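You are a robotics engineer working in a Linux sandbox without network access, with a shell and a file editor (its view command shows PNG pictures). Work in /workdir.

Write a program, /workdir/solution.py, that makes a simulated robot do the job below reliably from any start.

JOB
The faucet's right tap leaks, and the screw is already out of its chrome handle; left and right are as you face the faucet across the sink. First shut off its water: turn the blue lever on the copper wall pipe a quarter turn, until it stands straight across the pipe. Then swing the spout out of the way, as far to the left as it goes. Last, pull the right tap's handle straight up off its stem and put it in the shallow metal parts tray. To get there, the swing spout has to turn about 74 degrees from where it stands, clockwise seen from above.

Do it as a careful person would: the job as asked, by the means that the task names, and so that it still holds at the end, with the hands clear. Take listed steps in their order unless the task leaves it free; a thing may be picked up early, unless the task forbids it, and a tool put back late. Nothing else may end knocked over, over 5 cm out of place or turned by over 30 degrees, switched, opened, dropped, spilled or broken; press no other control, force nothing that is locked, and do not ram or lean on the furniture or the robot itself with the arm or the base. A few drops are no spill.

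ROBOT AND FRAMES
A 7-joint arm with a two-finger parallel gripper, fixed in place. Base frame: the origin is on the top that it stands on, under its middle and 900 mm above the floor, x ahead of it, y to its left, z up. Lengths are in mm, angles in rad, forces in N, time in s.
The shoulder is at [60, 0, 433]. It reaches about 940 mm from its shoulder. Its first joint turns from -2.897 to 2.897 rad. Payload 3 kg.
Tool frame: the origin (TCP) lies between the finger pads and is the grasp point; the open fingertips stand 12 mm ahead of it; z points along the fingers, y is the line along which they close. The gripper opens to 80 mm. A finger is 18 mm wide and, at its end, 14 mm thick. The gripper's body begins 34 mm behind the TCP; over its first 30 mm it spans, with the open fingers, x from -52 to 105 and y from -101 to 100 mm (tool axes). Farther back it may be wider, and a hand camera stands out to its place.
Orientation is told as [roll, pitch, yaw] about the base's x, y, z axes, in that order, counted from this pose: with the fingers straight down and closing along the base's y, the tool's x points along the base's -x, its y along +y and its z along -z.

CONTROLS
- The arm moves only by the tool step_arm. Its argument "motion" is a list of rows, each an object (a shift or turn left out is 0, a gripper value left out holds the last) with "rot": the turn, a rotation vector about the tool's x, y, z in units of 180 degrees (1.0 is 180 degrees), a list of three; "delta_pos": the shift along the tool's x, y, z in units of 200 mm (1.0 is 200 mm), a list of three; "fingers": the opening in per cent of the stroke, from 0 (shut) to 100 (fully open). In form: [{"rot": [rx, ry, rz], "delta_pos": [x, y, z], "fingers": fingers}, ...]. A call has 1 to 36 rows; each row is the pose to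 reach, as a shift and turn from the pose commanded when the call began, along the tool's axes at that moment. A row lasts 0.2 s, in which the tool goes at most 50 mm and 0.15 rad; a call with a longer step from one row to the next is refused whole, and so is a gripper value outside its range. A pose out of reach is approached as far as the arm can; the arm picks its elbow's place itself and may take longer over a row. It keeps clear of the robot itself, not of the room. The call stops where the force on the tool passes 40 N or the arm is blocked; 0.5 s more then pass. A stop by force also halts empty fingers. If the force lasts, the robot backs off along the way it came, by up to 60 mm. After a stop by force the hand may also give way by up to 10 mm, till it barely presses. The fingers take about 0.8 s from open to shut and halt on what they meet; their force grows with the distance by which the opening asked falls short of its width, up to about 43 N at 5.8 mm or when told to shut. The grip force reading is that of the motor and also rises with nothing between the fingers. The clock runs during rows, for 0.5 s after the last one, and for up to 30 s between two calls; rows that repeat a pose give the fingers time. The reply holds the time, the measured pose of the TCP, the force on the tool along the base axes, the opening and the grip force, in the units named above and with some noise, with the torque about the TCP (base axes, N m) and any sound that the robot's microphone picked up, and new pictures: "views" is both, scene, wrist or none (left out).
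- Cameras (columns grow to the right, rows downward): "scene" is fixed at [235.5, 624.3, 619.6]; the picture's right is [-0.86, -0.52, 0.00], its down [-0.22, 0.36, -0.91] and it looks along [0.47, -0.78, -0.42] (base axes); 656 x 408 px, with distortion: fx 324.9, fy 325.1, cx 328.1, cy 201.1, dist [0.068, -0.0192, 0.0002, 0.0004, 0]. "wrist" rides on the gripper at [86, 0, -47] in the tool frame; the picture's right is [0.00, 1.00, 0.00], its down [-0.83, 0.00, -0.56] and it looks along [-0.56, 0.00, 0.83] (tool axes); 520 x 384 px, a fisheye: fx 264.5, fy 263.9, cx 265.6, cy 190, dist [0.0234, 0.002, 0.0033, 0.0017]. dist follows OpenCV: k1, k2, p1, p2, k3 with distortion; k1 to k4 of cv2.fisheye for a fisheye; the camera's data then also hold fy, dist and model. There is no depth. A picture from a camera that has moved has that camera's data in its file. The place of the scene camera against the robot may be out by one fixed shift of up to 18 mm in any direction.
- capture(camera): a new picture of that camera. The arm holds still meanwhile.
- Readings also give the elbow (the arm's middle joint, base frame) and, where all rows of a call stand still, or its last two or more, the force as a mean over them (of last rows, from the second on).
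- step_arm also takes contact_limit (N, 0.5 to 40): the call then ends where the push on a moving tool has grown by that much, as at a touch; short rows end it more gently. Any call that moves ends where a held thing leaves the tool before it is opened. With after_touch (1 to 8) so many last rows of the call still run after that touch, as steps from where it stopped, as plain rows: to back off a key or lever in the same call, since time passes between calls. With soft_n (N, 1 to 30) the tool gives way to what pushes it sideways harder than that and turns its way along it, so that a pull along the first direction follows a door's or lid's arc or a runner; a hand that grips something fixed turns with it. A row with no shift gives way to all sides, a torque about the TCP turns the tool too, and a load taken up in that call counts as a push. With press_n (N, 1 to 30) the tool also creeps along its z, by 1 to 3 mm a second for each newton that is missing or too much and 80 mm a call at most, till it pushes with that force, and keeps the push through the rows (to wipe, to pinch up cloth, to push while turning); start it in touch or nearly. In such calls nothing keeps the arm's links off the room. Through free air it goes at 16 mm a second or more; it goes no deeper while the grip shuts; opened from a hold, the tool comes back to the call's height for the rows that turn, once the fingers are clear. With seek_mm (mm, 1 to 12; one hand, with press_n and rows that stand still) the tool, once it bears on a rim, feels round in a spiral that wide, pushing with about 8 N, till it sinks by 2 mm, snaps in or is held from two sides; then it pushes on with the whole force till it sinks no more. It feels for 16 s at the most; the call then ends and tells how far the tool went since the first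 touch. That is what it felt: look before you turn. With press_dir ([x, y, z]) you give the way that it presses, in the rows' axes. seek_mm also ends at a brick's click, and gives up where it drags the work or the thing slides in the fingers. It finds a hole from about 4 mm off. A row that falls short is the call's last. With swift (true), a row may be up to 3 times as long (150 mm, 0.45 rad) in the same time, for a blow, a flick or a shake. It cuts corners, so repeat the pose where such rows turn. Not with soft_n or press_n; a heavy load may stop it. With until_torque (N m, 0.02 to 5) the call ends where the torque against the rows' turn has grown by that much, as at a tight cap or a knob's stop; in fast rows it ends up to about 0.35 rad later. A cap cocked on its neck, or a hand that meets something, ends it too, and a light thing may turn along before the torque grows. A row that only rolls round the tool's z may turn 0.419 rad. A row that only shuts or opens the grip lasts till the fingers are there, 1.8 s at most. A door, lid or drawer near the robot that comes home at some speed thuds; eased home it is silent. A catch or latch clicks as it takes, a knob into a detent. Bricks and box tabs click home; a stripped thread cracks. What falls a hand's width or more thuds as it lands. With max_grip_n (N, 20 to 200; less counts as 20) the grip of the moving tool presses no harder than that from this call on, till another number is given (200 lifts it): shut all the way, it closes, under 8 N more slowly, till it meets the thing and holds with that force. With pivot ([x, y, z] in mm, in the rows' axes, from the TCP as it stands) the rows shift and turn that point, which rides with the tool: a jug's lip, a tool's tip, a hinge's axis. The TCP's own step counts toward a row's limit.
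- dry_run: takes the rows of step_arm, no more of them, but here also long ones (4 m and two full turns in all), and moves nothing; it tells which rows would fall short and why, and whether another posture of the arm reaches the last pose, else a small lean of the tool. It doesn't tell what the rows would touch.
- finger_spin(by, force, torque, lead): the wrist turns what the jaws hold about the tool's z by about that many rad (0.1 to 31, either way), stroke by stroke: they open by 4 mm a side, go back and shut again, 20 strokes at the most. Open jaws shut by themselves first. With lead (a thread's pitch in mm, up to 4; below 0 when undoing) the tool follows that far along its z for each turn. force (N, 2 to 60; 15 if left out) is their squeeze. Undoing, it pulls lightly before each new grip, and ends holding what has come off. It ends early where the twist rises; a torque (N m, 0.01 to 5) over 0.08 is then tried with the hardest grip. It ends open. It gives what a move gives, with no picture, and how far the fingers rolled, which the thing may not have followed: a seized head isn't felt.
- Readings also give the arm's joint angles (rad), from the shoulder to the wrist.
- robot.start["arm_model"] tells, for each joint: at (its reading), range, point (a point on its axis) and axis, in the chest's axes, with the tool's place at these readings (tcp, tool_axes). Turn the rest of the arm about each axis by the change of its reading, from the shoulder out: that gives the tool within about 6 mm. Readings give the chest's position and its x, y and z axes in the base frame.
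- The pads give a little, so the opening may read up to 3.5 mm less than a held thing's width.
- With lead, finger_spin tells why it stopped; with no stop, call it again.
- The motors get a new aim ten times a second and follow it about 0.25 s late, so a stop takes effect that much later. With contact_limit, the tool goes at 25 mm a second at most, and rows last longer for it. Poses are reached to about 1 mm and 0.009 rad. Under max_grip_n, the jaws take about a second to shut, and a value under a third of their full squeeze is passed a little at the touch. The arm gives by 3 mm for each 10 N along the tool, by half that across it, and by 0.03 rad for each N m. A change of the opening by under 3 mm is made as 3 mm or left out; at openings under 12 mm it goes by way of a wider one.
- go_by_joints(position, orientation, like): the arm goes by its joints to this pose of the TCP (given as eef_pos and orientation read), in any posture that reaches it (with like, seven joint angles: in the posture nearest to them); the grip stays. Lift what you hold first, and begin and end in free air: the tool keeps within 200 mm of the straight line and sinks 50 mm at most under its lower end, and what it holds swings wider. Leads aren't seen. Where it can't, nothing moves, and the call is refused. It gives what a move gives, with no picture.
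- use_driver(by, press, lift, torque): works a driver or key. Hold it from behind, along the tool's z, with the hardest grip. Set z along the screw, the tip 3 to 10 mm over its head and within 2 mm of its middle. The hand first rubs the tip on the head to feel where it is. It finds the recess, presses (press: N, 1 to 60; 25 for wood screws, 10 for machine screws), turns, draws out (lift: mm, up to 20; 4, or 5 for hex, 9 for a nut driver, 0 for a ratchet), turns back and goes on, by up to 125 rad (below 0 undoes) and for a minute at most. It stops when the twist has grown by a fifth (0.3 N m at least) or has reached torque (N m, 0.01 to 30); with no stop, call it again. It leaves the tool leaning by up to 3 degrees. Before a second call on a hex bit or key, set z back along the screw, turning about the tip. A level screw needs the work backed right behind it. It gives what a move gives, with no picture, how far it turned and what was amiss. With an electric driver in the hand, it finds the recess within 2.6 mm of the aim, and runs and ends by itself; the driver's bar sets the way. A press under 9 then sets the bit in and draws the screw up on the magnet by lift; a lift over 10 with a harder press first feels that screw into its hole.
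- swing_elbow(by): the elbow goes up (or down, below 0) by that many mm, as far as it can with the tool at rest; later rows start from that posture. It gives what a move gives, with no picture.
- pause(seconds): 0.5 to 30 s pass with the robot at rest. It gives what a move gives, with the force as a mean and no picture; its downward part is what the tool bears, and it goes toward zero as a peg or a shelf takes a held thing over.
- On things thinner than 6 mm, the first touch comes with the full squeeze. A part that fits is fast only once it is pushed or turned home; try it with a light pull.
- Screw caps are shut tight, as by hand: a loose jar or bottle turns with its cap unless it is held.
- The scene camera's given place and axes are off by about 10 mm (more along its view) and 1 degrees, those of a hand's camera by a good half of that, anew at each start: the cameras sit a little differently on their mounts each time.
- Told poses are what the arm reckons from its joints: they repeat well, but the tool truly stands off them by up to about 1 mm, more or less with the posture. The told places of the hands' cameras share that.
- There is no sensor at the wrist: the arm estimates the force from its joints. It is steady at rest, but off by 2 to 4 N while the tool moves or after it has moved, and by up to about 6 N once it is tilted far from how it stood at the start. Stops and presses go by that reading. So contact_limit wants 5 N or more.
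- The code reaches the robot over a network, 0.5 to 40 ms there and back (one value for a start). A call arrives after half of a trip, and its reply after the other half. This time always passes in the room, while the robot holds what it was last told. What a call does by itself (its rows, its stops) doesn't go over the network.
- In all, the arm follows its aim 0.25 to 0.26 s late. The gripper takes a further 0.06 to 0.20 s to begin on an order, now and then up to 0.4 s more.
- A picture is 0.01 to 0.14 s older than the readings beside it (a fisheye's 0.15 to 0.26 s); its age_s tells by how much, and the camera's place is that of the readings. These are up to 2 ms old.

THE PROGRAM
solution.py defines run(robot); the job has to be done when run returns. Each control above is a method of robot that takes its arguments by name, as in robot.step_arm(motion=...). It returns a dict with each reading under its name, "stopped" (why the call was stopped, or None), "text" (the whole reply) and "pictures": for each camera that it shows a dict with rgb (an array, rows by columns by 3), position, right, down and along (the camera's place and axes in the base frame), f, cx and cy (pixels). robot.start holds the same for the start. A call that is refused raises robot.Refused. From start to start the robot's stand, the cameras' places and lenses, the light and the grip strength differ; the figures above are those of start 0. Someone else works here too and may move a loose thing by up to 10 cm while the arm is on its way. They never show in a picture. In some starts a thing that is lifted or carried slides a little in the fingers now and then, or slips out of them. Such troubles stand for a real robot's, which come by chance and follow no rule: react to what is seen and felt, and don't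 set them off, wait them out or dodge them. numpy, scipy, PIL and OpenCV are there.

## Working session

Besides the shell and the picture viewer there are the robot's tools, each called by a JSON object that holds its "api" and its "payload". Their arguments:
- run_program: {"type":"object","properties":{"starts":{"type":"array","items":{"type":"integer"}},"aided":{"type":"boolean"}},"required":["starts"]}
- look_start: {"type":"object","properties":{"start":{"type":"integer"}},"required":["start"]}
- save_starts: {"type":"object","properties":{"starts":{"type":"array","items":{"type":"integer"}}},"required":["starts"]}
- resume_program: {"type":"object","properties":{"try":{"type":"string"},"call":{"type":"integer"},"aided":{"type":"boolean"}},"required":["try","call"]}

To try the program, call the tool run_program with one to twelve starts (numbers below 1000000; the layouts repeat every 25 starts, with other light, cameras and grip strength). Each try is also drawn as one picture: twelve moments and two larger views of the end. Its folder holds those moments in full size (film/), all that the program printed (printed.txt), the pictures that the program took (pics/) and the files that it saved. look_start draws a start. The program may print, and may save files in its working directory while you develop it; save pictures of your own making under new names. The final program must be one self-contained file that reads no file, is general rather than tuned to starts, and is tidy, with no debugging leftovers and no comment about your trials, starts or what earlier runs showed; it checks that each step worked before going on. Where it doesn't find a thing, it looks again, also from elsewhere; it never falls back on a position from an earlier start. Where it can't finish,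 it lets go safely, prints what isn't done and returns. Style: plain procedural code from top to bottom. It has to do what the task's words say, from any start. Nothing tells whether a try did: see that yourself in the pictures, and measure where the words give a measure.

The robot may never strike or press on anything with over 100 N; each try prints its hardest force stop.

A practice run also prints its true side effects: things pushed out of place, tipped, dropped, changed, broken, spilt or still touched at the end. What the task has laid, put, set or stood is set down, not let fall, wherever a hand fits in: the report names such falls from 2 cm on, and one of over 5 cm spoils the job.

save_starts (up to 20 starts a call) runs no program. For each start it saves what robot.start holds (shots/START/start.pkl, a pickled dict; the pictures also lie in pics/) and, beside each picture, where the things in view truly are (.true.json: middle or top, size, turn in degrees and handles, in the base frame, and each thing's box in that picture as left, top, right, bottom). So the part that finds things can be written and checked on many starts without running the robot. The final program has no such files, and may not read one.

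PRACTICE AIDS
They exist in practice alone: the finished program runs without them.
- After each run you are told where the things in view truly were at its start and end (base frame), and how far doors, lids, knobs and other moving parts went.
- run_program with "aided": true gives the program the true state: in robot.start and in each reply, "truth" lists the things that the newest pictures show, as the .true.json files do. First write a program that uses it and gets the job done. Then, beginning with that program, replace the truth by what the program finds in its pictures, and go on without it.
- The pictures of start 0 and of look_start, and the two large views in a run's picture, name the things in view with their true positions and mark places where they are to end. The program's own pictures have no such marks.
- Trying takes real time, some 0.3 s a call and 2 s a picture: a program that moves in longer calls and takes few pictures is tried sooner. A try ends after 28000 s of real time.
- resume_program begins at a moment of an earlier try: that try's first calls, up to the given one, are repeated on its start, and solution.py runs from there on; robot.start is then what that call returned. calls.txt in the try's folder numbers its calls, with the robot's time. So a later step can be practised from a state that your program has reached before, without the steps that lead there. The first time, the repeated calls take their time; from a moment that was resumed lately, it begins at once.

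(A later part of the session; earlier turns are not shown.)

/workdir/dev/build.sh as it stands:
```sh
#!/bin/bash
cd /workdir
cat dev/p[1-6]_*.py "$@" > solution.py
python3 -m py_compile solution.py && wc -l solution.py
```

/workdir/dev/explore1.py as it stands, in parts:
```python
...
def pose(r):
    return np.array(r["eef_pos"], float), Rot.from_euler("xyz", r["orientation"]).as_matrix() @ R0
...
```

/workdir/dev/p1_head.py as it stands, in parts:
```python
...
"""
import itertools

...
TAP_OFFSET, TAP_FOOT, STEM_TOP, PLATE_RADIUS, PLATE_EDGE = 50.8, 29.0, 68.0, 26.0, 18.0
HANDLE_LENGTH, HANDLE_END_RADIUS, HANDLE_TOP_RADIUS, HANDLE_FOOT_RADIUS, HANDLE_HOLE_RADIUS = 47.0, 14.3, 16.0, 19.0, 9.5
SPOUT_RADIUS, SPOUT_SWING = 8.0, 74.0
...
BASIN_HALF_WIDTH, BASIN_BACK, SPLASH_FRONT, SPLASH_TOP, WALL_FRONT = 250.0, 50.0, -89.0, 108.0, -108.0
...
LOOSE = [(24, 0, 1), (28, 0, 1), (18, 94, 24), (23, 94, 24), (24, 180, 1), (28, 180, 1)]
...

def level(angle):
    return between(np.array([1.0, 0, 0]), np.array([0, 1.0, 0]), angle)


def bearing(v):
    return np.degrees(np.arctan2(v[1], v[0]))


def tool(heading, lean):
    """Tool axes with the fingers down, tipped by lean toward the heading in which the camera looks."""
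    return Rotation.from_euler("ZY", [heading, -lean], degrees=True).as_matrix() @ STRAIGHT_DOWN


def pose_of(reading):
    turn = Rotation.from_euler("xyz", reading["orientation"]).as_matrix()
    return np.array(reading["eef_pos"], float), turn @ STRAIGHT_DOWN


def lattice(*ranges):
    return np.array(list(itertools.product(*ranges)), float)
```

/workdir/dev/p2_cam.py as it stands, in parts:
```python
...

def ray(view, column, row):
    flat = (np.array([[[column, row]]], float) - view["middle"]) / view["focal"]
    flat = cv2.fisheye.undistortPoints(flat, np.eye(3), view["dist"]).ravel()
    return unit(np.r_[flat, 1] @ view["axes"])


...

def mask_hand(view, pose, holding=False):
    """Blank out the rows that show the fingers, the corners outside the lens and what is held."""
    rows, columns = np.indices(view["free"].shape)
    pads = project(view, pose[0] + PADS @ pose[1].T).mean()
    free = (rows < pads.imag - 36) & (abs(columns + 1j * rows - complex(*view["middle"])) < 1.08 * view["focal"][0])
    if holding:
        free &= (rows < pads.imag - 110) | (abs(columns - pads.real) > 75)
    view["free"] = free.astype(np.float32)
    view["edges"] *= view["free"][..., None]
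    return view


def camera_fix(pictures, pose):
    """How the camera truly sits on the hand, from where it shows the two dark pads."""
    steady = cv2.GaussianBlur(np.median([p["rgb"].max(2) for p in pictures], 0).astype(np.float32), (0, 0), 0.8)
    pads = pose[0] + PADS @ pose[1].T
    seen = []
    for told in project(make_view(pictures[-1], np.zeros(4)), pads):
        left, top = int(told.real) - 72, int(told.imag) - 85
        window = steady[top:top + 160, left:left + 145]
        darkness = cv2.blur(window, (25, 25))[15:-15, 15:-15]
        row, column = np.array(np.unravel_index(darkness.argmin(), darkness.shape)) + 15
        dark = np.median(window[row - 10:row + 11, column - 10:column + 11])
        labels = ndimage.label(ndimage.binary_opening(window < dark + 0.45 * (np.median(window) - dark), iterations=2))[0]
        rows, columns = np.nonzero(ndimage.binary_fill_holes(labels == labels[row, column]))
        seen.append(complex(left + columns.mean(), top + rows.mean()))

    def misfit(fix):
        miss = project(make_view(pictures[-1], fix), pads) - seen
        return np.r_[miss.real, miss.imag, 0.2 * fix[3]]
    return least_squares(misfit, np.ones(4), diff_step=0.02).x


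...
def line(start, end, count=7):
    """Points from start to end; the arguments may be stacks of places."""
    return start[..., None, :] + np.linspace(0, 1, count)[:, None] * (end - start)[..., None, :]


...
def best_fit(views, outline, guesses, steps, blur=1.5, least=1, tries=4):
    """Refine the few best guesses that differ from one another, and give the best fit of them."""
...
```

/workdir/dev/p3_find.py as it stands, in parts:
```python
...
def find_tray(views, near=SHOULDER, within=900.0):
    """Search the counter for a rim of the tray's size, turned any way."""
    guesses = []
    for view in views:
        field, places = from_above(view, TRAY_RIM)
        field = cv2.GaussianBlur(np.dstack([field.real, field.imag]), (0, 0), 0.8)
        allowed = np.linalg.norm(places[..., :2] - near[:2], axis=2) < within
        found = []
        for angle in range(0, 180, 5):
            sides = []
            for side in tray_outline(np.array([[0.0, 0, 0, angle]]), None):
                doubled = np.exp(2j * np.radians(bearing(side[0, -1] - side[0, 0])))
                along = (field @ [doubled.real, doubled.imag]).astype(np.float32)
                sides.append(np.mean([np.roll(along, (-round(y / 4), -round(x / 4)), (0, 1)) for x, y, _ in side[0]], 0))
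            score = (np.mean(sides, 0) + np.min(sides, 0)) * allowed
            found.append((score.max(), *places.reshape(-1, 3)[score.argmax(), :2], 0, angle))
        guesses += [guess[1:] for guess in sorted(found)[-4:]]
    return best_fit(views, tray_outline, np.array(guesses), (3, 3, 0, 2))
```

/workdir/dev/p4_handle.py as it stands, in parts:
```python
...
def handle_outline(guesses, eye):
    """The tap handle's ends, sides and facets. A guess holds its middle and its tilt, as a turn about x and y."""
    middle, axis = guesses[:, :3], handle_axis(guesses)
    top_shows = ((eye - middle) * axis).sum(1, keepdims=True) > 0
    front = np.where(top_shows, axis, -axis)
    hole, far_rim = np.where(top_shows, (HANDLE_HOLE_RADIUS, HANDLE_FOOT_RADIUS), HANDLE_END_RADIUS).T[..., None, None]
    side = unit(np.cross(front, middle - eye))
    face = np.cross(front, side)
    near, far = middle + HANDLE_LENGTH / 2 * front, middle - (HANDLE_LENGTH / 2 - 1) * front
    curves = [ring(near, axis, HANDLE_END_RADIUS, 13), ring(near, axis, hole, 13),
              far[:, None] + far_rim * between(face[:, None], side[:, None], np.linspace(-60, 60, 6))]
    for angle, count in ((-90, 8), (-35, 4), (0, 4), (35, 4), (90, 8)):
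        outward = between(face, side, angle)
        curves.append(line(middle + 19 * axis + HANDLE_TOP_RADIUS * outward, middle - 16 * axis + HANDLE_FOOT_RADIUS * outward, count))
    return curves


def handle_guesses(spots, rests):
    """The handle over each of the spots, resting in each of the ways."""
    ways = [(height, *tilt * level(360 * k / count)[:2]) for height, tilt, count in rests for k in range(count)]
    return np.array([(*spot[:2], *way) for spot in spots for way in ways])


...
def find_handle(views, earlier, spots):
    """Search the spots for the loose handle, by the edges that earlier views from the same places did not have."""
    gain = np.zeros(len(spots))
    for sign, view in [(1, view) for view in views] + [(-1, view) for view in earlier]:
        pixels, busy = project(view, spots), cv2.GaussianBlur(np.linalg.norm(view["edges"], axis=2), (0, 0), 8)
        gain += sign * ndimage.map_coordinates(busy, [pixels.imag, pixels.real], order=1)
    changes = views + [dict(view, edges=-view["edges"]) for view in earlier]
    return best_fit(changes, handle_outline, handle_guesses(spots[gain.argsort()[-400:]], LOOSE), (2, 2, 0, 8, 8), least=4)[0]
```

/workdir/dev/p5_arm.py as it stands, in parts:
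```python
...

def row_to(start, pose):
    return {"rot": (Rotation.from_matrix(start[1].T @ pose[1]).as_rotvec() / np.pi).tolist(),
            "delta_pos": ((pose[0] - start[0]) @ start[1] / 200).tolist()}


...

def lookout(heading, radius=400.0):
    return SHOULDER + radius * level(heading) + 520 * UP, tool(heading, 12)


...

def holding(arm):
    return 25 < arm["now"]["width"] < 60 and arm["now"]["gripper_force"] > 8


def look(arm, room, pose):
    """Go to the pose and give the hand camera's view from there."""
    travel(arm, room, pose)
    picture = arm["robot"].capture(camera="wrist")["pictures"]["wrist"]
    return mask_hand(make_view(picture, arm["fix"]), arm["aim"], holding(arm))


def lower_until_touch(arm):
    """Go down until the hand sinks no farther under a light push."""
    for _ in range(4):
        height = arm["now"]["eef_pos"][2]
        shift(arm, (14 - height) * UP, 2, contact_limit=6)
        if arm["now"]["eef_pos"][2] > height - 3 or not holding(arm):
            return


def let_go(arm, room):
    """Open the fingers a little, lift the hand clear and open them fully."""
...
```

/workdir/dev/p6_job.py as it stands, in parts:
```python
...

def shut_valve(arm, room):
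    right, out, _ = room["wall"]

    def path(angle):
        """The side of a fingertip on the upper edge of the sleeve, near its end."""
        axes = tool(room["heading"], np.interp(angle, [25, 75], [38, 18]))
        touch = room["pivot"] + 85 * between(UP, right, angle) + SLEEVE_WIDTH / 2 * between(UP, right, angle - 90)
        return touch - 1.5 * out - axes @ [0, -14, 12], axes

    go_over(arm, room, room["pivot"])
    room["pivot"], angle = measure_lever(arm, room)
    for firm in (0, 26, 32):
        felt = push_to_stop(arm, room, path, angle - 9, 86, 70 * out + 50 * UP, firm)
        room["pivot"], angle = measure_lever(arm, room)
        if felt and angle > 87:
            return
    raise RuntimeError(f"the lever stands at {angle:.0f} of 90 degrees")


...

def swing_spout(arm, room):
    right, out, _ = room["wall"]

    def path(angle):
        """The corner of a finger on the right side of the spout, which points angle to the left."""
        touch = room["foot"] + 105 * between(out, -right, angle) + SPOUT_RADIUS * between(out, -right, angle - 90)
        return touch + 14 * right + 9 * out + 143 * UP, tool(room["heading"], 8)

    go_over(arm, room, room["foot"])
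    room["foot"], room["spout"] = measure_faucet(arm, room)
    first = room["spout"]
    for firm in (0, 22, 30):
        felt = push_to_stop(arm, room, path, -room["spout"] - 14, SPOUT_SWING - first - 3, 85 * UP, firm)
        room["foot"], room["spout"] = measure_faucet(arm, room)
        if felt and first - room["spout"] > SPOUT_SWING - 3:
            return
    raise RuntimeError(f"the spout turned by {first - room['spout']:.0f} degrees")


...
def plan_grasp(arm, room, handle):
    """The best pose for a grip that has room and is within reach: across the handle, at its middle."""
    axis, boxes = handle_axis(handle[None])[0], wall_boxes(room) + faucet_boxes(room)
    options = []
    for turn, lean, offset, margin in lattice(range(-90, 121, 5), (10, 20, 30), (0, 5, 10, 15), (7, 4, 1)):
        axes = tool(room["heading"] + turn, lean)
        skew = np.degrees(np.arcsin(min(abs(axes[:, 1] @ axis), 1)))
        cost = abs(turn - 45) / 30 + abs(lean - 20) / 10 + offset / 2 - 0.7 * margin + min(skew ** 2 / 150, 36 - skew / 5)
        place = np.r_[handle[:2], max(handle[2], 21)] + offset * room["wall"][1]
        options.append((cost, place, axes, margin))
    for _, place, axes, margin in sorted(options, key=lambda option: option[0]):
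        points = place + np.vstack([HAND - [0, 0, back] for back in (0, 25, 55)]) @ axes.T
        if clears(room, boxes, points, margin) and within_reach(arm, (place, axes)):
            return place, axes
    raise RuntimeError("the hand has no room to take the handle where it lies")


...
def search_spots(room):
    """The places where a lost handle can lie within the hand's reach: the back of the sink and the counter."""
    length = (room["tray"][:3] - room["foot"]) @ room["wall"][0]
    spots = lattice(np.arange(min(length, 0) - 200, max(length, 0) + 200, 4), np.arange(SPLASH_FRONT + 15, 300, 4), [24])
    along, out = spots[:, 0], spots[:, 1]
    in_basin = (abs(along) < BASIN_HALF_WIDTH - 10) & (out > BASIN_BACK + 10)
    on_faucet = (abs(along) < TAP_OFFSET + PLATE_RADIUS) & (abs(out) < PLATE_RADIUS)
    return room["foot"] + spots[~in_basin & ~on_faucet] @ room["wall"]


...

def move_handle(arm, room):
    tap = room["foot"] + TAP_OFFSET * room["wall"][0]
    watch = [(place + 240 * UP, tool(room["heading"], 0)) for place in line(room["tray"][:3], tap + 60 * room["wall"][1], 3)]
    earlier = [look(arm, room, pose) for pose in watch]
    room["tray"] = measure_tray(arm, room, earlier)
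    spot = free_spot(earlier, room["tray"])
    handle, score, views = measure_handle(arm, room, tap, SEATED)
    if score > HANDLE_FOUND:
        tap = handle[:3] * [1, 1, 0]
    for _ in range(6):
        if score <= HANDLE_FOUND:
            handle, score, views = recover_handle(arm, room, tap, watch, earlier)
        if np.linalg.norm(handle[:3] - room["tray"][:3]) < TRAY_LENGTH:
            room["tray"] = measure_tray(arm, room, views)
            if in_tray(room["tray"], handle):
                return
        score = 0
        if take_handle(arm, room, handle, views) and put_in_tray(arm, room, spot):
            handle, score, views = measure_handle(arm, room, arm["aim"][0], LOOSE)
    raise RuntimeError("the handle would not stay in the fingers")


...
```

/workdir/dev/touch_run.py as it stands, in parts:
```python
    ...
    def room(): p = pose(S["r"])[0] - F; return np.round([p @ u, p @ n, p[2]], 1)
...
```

```bash
cd /workdir && cp -r dev dev_bak_ctx4 && python3 - <<'E'
import re
def sub(f,a,b):
    s=open(f).read(); assert s.count(a)==1,(f,a,s.count(a)); open(f,'w').write(s.replace(a,b))
f='dev/p1_head.py'
sub(f,'import itertools','import contextlib\nimport itertools')
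sub(f,'HANDLE_LENGTH, HANDLE_END_RADIUS, HANDLE_TOP_RADIUS, HANDLE_FOOT_RADIUS, HANDLE_HOLE_RADIUS = 47.0, 14.3, 16.0, 19.0, 9.5',
 'HANDLE_LENGTH, HANDLE_HOLE_RADIUS = 47.0, 9.5\nHANDLE_END_RADIUS, HANDLE_TOP_RADIUS, HANDLE_FOOT_RADIUS = 14.3, 16.0, 19.0')
sub(f,'''def level(angle):
''','''def level(angle):
    """The level direction with this bearing."""
''')
sub(f,'''def pose_of(reading)''','''def facing(room, turn, lean):
    """Tool axes that look at the wall, turned by so much to the left."""
    return tool(room["heading"] + turn, lean)


def pose_of(reading)''')
sub(f,'''def lattice(*ranges):
''','''def lattice(*ranges):
    """Every combination of values from these ranges, one in a row."""
''')
f='dev/p2_cam.py'
sub(f,'''def ray(view, column, row):
''','''def ray(view, column, row):
    """The direction in which a pixel looks."""
''')
sub(f,'def mask_hand(view, pose, holding=False)','def mask_hand(view, pose, loaded=False)')
sub(f,'    if holding:\n','    if loaded:\n')
sub(f,'''        labels = ndimage.label(ndimage.binary_opening(window < dark + 0.45 * (np.median(window) - dark), iterations=2))[0]
''','''        pad = window < dark + 0.45 * (np.median(window) - dark)
        labels = ndimage.label(ndimage.binary_opening(pad, iterations=2))[0]
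''')
f='dev/p3_find.py'
sub(f,'''                sides.append(np.mean([np.roll(along, (-round(y / 4), -round(x / 4)), (0, 1)) for x, y, _ in side[0]], 0))
''','''                shifted = [np.roll(along, (-round(y / 4), -round(x / 4)), (0, 1)) for x, y, _ in side[0]]
                sides.append(np.mean(shifted, 0))
''')
f='dev/p4_handle.py'
sub(f,'''        curves.append(line(middle + 19 * axis + HANDLE_TOP_RADIUS * outward, middle - 16 * axis + HANDLE_FOOT_RADIUS * outward, count))
''','''        top, foot = 19 * axis + HANDLE_TOP_RADIUS * outward, -16 * axis + HANDLE_FOOT_RADIUS * outward
        curves.append(line(middle + top, middle + foot, count))
''')
sub(f,'''    return best_fit(changes, handle_outline, handle_guesses(spots[gain.argsort()[-400:]], LOOSE), (2, 2, 0, 8, 8), least=4)[0]
''','''    guesses = handle_guesses(spots[gain.argsort()[-400:]], LOOSE)
    return best_fit(changes, handle_outline, guesses, (2, 2, 0, 8, 8), least=4)[0]
''')
f='dev/p5_arm.py'
sub(f,'''def row_to(start, pose):
''','''def row_to(start, pose):
    """The row of step_arm that leads from the start to the pose."""
''')
sub(f,'''def lookout(heading, radius=400.0):
''','''def lookout(heading, radius=400.0):
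    """A pose high above the counter, from which the camera looks along this heading."""
''')
sub(f,'''def holding(arm):
''','''def holding(arm):
    """Whether the fingers squeeze something as wide as the handle."""
''')
f='dev/p6_job.py'
s=open(f).read()
s=re.sub(r'tool\(room\["heading"\] \+ ','facing(room, ',s).replace('tool(room["heading"], ','facing(room, 0, ')
open(f,'w').write(s)
sub(f,'''        views = [look(arm, room, (above + aside * right, facing(room, turn, 0))) for aside, turn in ((-40, 0), (110, 50))]
''','''        poses = [(above - 40 * right, facing(room, 0, 0)), (above + 110 * right, facing(room, 50, 0))]
        views = [look(arm, room, pose) for pose in poses]
''')
sub(f,'''        cost = abs(turn - 45) / 30 + abs(lean - 20) / 10 + offset / 2 - 0.7 * margin + min(skew ** 2 / 150, 36 - skew / 5)
''','''        cost = abs(turn - 45) / 30 + abs(lean - 20) / 10 + offset / 2 - 0.7 * margin
        cost += min(skew ** 2 / 150, 36 - skew / 5)  # end to end is a last resort: the handle is hollow
''')
sub(f,'''    spots = lattice(np.arange(min(length, 0) - 200, max(length, 0) + 200, 4), np.arange(SPLASH_FRONT + 15, 300, 4), [24])
''','''    strip = np.arange(min(length, 0) - 200, max(length, 0) + 200, 4)
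    spots = lattice(strip, np.arange(SPLASH_FRONT + 15, 300, 4), [HANDLE_LENGTH / 2])
''')
sub(f,'''def shut_valve(arm, room):
''','''def shut_valve(arm, room):
    """Push the blue lever down to its stop, and see that it stands across the pipe."""
''')
sub(f,'''    for firm in (0, 26, 32):
''','''    for firm, enough in ((0, 88.5), (26, 88), (32, 86)):
''')
sub(f,'if felt and angle > 87:','if felt and angle > enough:')
sub(f,'''def swing_spout(arm, room):
''','''def swing_spout(arm, room):
    """Push the spout to its left stop, and see that it has turned that far."""
''')
sub(f,'''def move_handle(arm, room):
''','''def move_handle(arm, room):
    """Take the right handle from wherever it is and set it down, until it is seen in the tray."""
''')
sub(f,'''            lower_until_touch(arm)
            let_go(arm, room)
''','''            with contextlib.suppress(RuntimeError, robot.Refused):
                lower_until_touch(arm)
                let_go(arm, room)
''')
E
dev/build.sh && awk 'length > 120 {print FILENAME":"FNR": "length": "$0}' solution.py; sed -n '/-- the survey/,$p' solution.py
```

```text
868 solution.py
# ---------------------------------------------------------------- the survey

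def survey(arm):
    """Look all round from above, if need be twice, and give the wall's axes and where the things are."""
    own = bearing(arm["aim"][0] - SHOULDER)
    headings, views = np.arange(-90, 91, 30) * (-1 if own > 0 else 1), []
    for radius, offset, strictness in ((400, 0, 1.0), (450, 15, 0.8)):
        pictures, poses = [], []
        for heading in headings + offset:
            swing_to(arm, heading, radius)
            pictures.append(arm["robot"].capture(camera="wrist")["pictures"]["wrist"])
            poses.append(arm["aim"])
        arm["fix"] = camera_fix(pictures, poses[-1])
        views += [mask_hand(make_view(picture, arm["fix"]), pose) for picture, pose in zip(pictures, poses)]
        headings = headings[::-1]
        lever, score = find_lever(views)
        if score < strictness * LEVER_FOUND:
            continue
        wall = find_wall(views, lever)
        (faucet, faucet_score), (tray, tray_score) = find_faucet(views, wall, lever), find_tray(views)
        if faucet_score > strictness * FAUCET_FOUND and tray_score > strictness * TRAY_FOUND:
            return {"wall": wall, "heading": bearing(-wall[1]), "pivot": lever - SLEEVE_FROM_PIVOT * UP,
                    "foot": faucet[:3], "spout": faucet[3], "tray": tray}
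    raise RuntimeError("the lever, the faucet and the tray were not all found")


# ---------------------------------------------------------------- the valve and the spout

def push_to_stop(arm, room, path, begin, end, clear, firm):
    """Push a thing round with the shut fingers, until the force rises at its stop; tells whether it did.

    path gives the pose for an angle, the stop lies soon after end, and clear leads from the path into free air.
    """
    travel(arm, room, (path(begin)[0] + clear, path(begin)[1]))
    grip(arm, 0)
    angle, felt = begin, False
    if move(arm, [path(begin)], 6, contact_limit=8):
        end, pushes = max(end, begin + 5), []
        for angles in [np.linspace(begin, end, 18)] + [[a] for a in np.arange(end + 0.8, end + 22, 0.8)]:
            arrived = move(arm, [path(a) for a in angles], 12)
            pushes.append(np.dot(arm["now"]["force"], unit(path(angles[-1])[0] - path(angles[-1] + 1)[0])))
            felt = bool(arm["now"]["stopped"]) or pushes[-1] > max(pushes[0] + 9, firm)
            if felt or not arrived:
                break
        angle = min(np.arange(begin, end + 22), key=lambda a: np.linalg.norm(path(a)[0] - arm["now"]["eef_pos"]))
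        move(arm, [path(angle - 8), path(angle - 16)], 15)
    shift(arm, clear)
    grip(arm, 80)
    return felt


def measure_lever(arm, room):
    """Look at the lever from both sides: its pivot, and its angle from upright toward the right."""
    right, out, _ = room["wall"]
    for back in (0, 60):
        above = room["pivot"] + 20 * right + (55 + back) * out + (145 + back) * UP
        views = [look(arm, room, (above + 65 * side * right, facing(room, 28 * side, 38))) for side in (-1, 1)]
        fit = fit_lever(views, room["wall"], room["pivot"])
        if fit is not None:
            return fit[:3], fit[3]
    raise RuntimeError("the blue lever was not seen from near")


def shut_valve(arm, room):
    """Push the blue lever down to its stop, and see that it stands across the pipe."""
    right, out, _ = room["wall"]

    def path(angle):
        """The side of a fingertip on the upper edge of the sleeve, near its end."""
        axes = facing(room, 0, np.interp(angle, [25, 75], [38, 18]))
        touch = room["pivot"] + 85 * between(UP, right, angle) + SLEEVE_WIDTH / 2 * between(UP, right, angle - 90)
        return touch - 1.5 * out - axes @ [0, -14, 12], axes

    go_over(arm, room, room["pivot"])
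    room["pivot"], angle = measure_lever(arm, room)
    for firm, enough in ((0, 88.5), (26, 88), (32, 86)):
        felt = push_to_stop(arm, room, path, angle - 9, 86, 70 * out + 50 * UP, firm)
        room["pivot"], angle = measure_lever(arm, room)
        if felt and angle > enough:
            return
    raise RuntimeError(f"the lever stands at {angle:.0f} of 90 degrees")


def measure_faucet(arm, room):
    """Look at the faucet from the front and the right: its foot, and the spout's angle toward the right."""
    right, out, _ = room["wall"]
    guesses = np.r_[room["foot"], 0] + lattice(range(-16, 17, 4), range(-16, 17, 4), [0], range(-72, 73, 4))
    for back in (0, 60):
        above = room["foot"] + (70 + back) * out + (250 + back / 2) * UP
        poses = [(above - 40 * right, facing(room, 0, 0)), (above + 110 * right, facing(room, 50, 0))]
        views = [look(arm, room, pose) for pose in poses]
        fit, score = best_fit(views, faucet_outline(room["wall"]), guesses, (2, 2, 0, 2), least=2)
        if score > FAUCET_FOUND:
            return fit[:3], fit[3]
    raise RuntimeError("the faucet was not seen from near")


def swing_spout(arm, room):
    """Push the spout to its left stop, and see that it has turned that far."""
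    right, out, _ = room["wall"]

    def path(angle):
        """The corner of a finger on the right side of the spout, which points angle to the left."""
        touch = room["foot"] + 105 * between(out, -right, angle) + SPOUT_RADIUS * between(out, -right, angle - 90)
        return touch + 14 * right + 9 * out + 143 * UP, facing(room, 0, 8)

    go_over(arm, room, room["foot"])
    room["foot"], room["spout"] = measure_faucet(arm, room)
    first = room["spout"]
    for firm in (0, 22, 30):
        felt = push_to_stop(arm, room, path, -room["spout"] - 14, SPOUT_SWING - first - 3, 85 * UP, firm)
        room["foot"], room["spout"] = measure_faucet(arm, room)
        if felt and first - room["spout"] > SPOUT_SWING - 3:
            return
    raise RuntimeError(f"the spout turned by {first - room['spout']:.0f} degrees")


# ---------------------------------------------------------------- the handle

def measure_tray(arm, room, views):
    """Follow the tray, which may have been shifted; it is looked at from higher up if the views don't show it."""
    guesses = room["tray"] + lattice(range(-120, 121, 5), range(-120, 121, 5), [0], range(-30, 31, 5))
    for height in (None, 130, 220):
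        if height:
            views = [look(arm, room, (room["tray"][:3] + height * UP, facing(room, 45, 5)))]
        fit, score = best_fit(views, tray_outline, guesses, (2.5, 2.5, 0, 2))
        if score > TRAY_FOUND:
            return fit
    raise RuntimeError("the tray was not seen from near")


def in_tray(tray, handle):
    along, across = abs(level(tray[3] + np.array([0, 90])) @ (handle[:3] - tray[:3]))
    return along < TRAY_LENGTH / 2 - 18 and across < TRAY_WIDTH / 2 - 18


def measure_handle(arm, room, place, rests):
    """Look at a place from three sides: the handle's fit there, its agreement and the views."""
    above = place * [1, 1, 0] + (rests[0][0] + 125) * UP
    views = [look(arm, room, (above + turn / 3 * room["wall"][1], facing(room, turn, 5))) for turn in (80, 0, 45)]
    guesses = handle_guesses(place[:2] + lattice(range(-18, 19, 3), range(-18, 19, 3)), rests)
    tilt_step = 0 if rests is SEATED else 4
    return *best_fit(views, handle_outline, guesses, (1.5, 1.5, 0, tilt_step, tilt_step), least=2), views


def plan_grasp(arm, room, handle):
    """The best pose for a grip that has room and is within reach: across the handle, at its middle."""
    axis, boxes = handle_axis(handle[None])[0], wall_boxes(room) + faucet_boxes(room)
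    options = []
    for turn, lean, offset, margin in lattice(range(-90, 121, 5), (10, 20, 30), (0, 5, 10, 15), (7, 4, 1)):
        axes = facing(room, turn, lean)
        skew = np.degrees(np.arcsin(min(abs(axes[:, 1] @ axis), 1)))
        cost = abs(turn - 45) / 30 + abs(lean - 20) / 10 + offset / 2 - 0.7 * margin
        cost += min(skew ** 2 / 150, 36 - skew / 5)  # end to end is a last resort: the handle is hollow
        place = np.r_[handle[:2], max(handle[2], 21)] + offset * room["wall"][1]
        options.append((cost, place, axes, margin))
    for _, place, axes, margin in sorted(options, key=lambda option: option[0]):
        points = place + np.vstack([HAND - [0, 0, back] for back in (0, 25, 55)]) @ axes.T
        if clears(room, boxes, points, margin) and within_reach(arm, (place, axes)):
            return place, axes
    raise RuntimeError("the hand has no room to take the handle where it lies")


def take_handle(arm, room, handle, views):
    """Grip the handle, after a last look at it from close by; tells whether it is between the fingers."""
    place, axes = plan_grasp(arm, room, handle)
    back = -55 * axes[:, 2]
    travel(arm, room, (place + back + 60 * UP, axes))
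    views = views + [look(arm, room, (place + back, axes))]
    place = place + (refine(views, handle_outline, handle, (1, 1, 0, 0, 0))[0] - handle)[:3]
    grip(arm, 64)
    move(arm, [(place + back, axes), (place, axes)], 6, contact_limit=8)
    if np.linalg.norm(arm["aim"][0] - place) < 12:
        grip(arm, 0)
    if holding(arm):
        return True
    grip(arm, 64)
    shift(arm, back)
    return False


def carry_way(room, start, goal):
    """Poses that go straight up from the start, then low along the back of the sink, and on to the goal."""
    right, out, _ = room["wall"]
    along, side = (start[0] - room["foot"]) @ right, np.sign((goal[0] - room["foot"]) @ right)
    low = (HANDLE_LENGTH / 2 + 24) * UP
    corners = [(start[0] * [1, 1, 0] + low, start[1]), goal]
    if side * along < BASIN_HALF_WIDTH - 50:
        corners[1:1] = [(room["foot"] + far * right - 28 * out + low, facing(room, 30, 20))
                        for far in (along + 50 * side, BASIN_HALF_WIDTH * side)]
    way = [with_room(room, pose, 8, loaded=True) for pose in in_steps(corners, 25)]
    heights = ndimage.maximum_filter1d([place[2] for place, _ in way], 3)
    way = [(np.r_[place[:2], height], axes) for (place, axes), height in zip(way, heights)]
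    top = max(heights[0] - start[0][2], 16)
    return [(start[0] + rise * UP, start[1]) for rise in (3, 6, 10, 15, (15 + top) / 2, top, top)] + way[1:]


def put_in_tray(arm, room, spot):
    """Carry the held handle to this spot in the tray and set it down; tells whether it was held all the way."""
    def over_spot():
        place = room["tray"][:3] + spot @ level(room["tray"][3] + np.array([0, 90]))
        return place + (HANDLE_LENGTH / 2 + TRAY_RIM + 24) * UP, facing(room, 45, 20)

    arrived = move(arm, carry_way(room, pose_of(arm["now"]), over_spot()))
    if arrived:
        room["tray"] = measure_tray(arm, room, [look(arm, room, over_spot())])
        travel(arm, room, over_spot())
    grip(arm, 0)
    held = holding(arm)
    if held:
        lower_until_touch(arm)
    let_go(arm, room)
    return arrived and held


def search_spots(room):
    """The places where a lost handle can lie within the hand's reach: the back of the sink and the counter."""
    length = (room["tray"][:3] - room["foot"]) @ room["wall"][0]
    strip = np.arange(min(length, 0) - 200, max(length, 0) + 200, 4)
    spots = lattice(strip, np.arange(SPLASH_FRONT + 15, 300, 4), [HANDLE_LENGTH / 2])
    along, out = spots[:, 0], spots[:, 1]
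    in_basin = (abs(along) < BASIN_HALF_WIDTH - 10) & (out > BASIN_BACK + 10)
    on_faucet = (abs(along) < TAP_OFFSET + PLATE_RADIUS) & (abs(out) < PLATE_RADIUS)
    return room["foot"] + spots[~in_basin & ~on_faucet] @ room["wall"]


def recover_handle(arm, room, tap, watch, earlier):
    """Find a handle that is not where it should be: back on its stem, or else loose on the sink or the counter."""
    go_over(arm, room, tap)
    handle, score, views = measure_handle(arm, room, tap, ON_STEM)
    if score > HANDLE_FOUND and not stem_is_bare(views, tap):
        return handle, score, views
    later, spots = [look(arm, room, pose) for pose in watch], search_spots(room)
    for _ in range(3):
        place = find_handle(later, earlier, spots)[:3]
        handle, score, views = measure_handle(arm, room, place, LOOSE)
        if score > HANDLE_FOUND and clears(room, faucet_boxes(room), handle[None, :3], 8):
            return handle, score, views
        spots = spots[np.linalg.norm(spots - place, axis=1) > 35]
    raise RuntimeError("the handle is not to be seen within reach")


def move_handle(arm, room):
    """Take the right handle from wherever it is and set it down, until it is seen in the tray."""
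    tap = room["foot"] + TAP_OFFSET * room["wall"][0]
    watch = [(place + 240 * UP, facing(room, 0, 0)) for place in line(room["tray"][:3], tap + 60 * room["wall"][1], 3)]
    earlier = [look(arm, room, pose) for pose in watch]
    room["tray"] = measure_tray(arm, room, earlier)
    spot = free_spot(earlier, room["tray"])
    handle, score, views = measure_handle(arm, room, tap, SEATED)
    if score > HANDLE_FOUND:
        tap = handle[:3] * [1, 1, 0]
    for _ in range(6):
        if score <= HANDLE_FOUND:
            handle, score, views = recover_handle(arm, room, tap, watch, earlier)
        if np.linalg.norm(handle[:3] - room["tray"][:3]) < TRAY_LENGTH:
            room["tray"] = measure_tray(arm, room, views)
            if in_tray(room["tray"], handle):
                return
        score = 0
        if take_handle(arm, room, handle, views) and put_in_tray(arm, room, spot):
            handle, score, views = measure_handle(arm, room, arm["aim"][0], LOOSE)
    raise RuntimeError("the handle would not stay in the fingers")


# ---------------------------------------------------------------- the job

def run(robot):
    arm, room = {"robot": robot}, None
    note(arm, robot.start)
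    to_do = ["shut the valve", "swing the spout to the left", "put the handle in the tray"]
    try:
        room = survey(arm)
        for step in (shut_valve, swing_spout, move_handle):
            step(arm, room)
            print("Done:", to_do.pop(0))
    except (RuntimeError, robot.Refused) as trouble:
        print(f"Not done: {', '.join(to_do)} ({trouble})")
        if holding(arm):
            with contextlib.suppress(RuntimeError, robot.Refused):
                lower_until_touch(arm)
                let_go(arm, room)
```

```bash
cd /workdir && dev/build.sh && grep -nE "DEV|pickle|open\(|truth" solution.py; md5sum solution.py
```

```text
868 solution.py
05c81c4a2a5f20cf53d361c6e26a124e  solution.py
```

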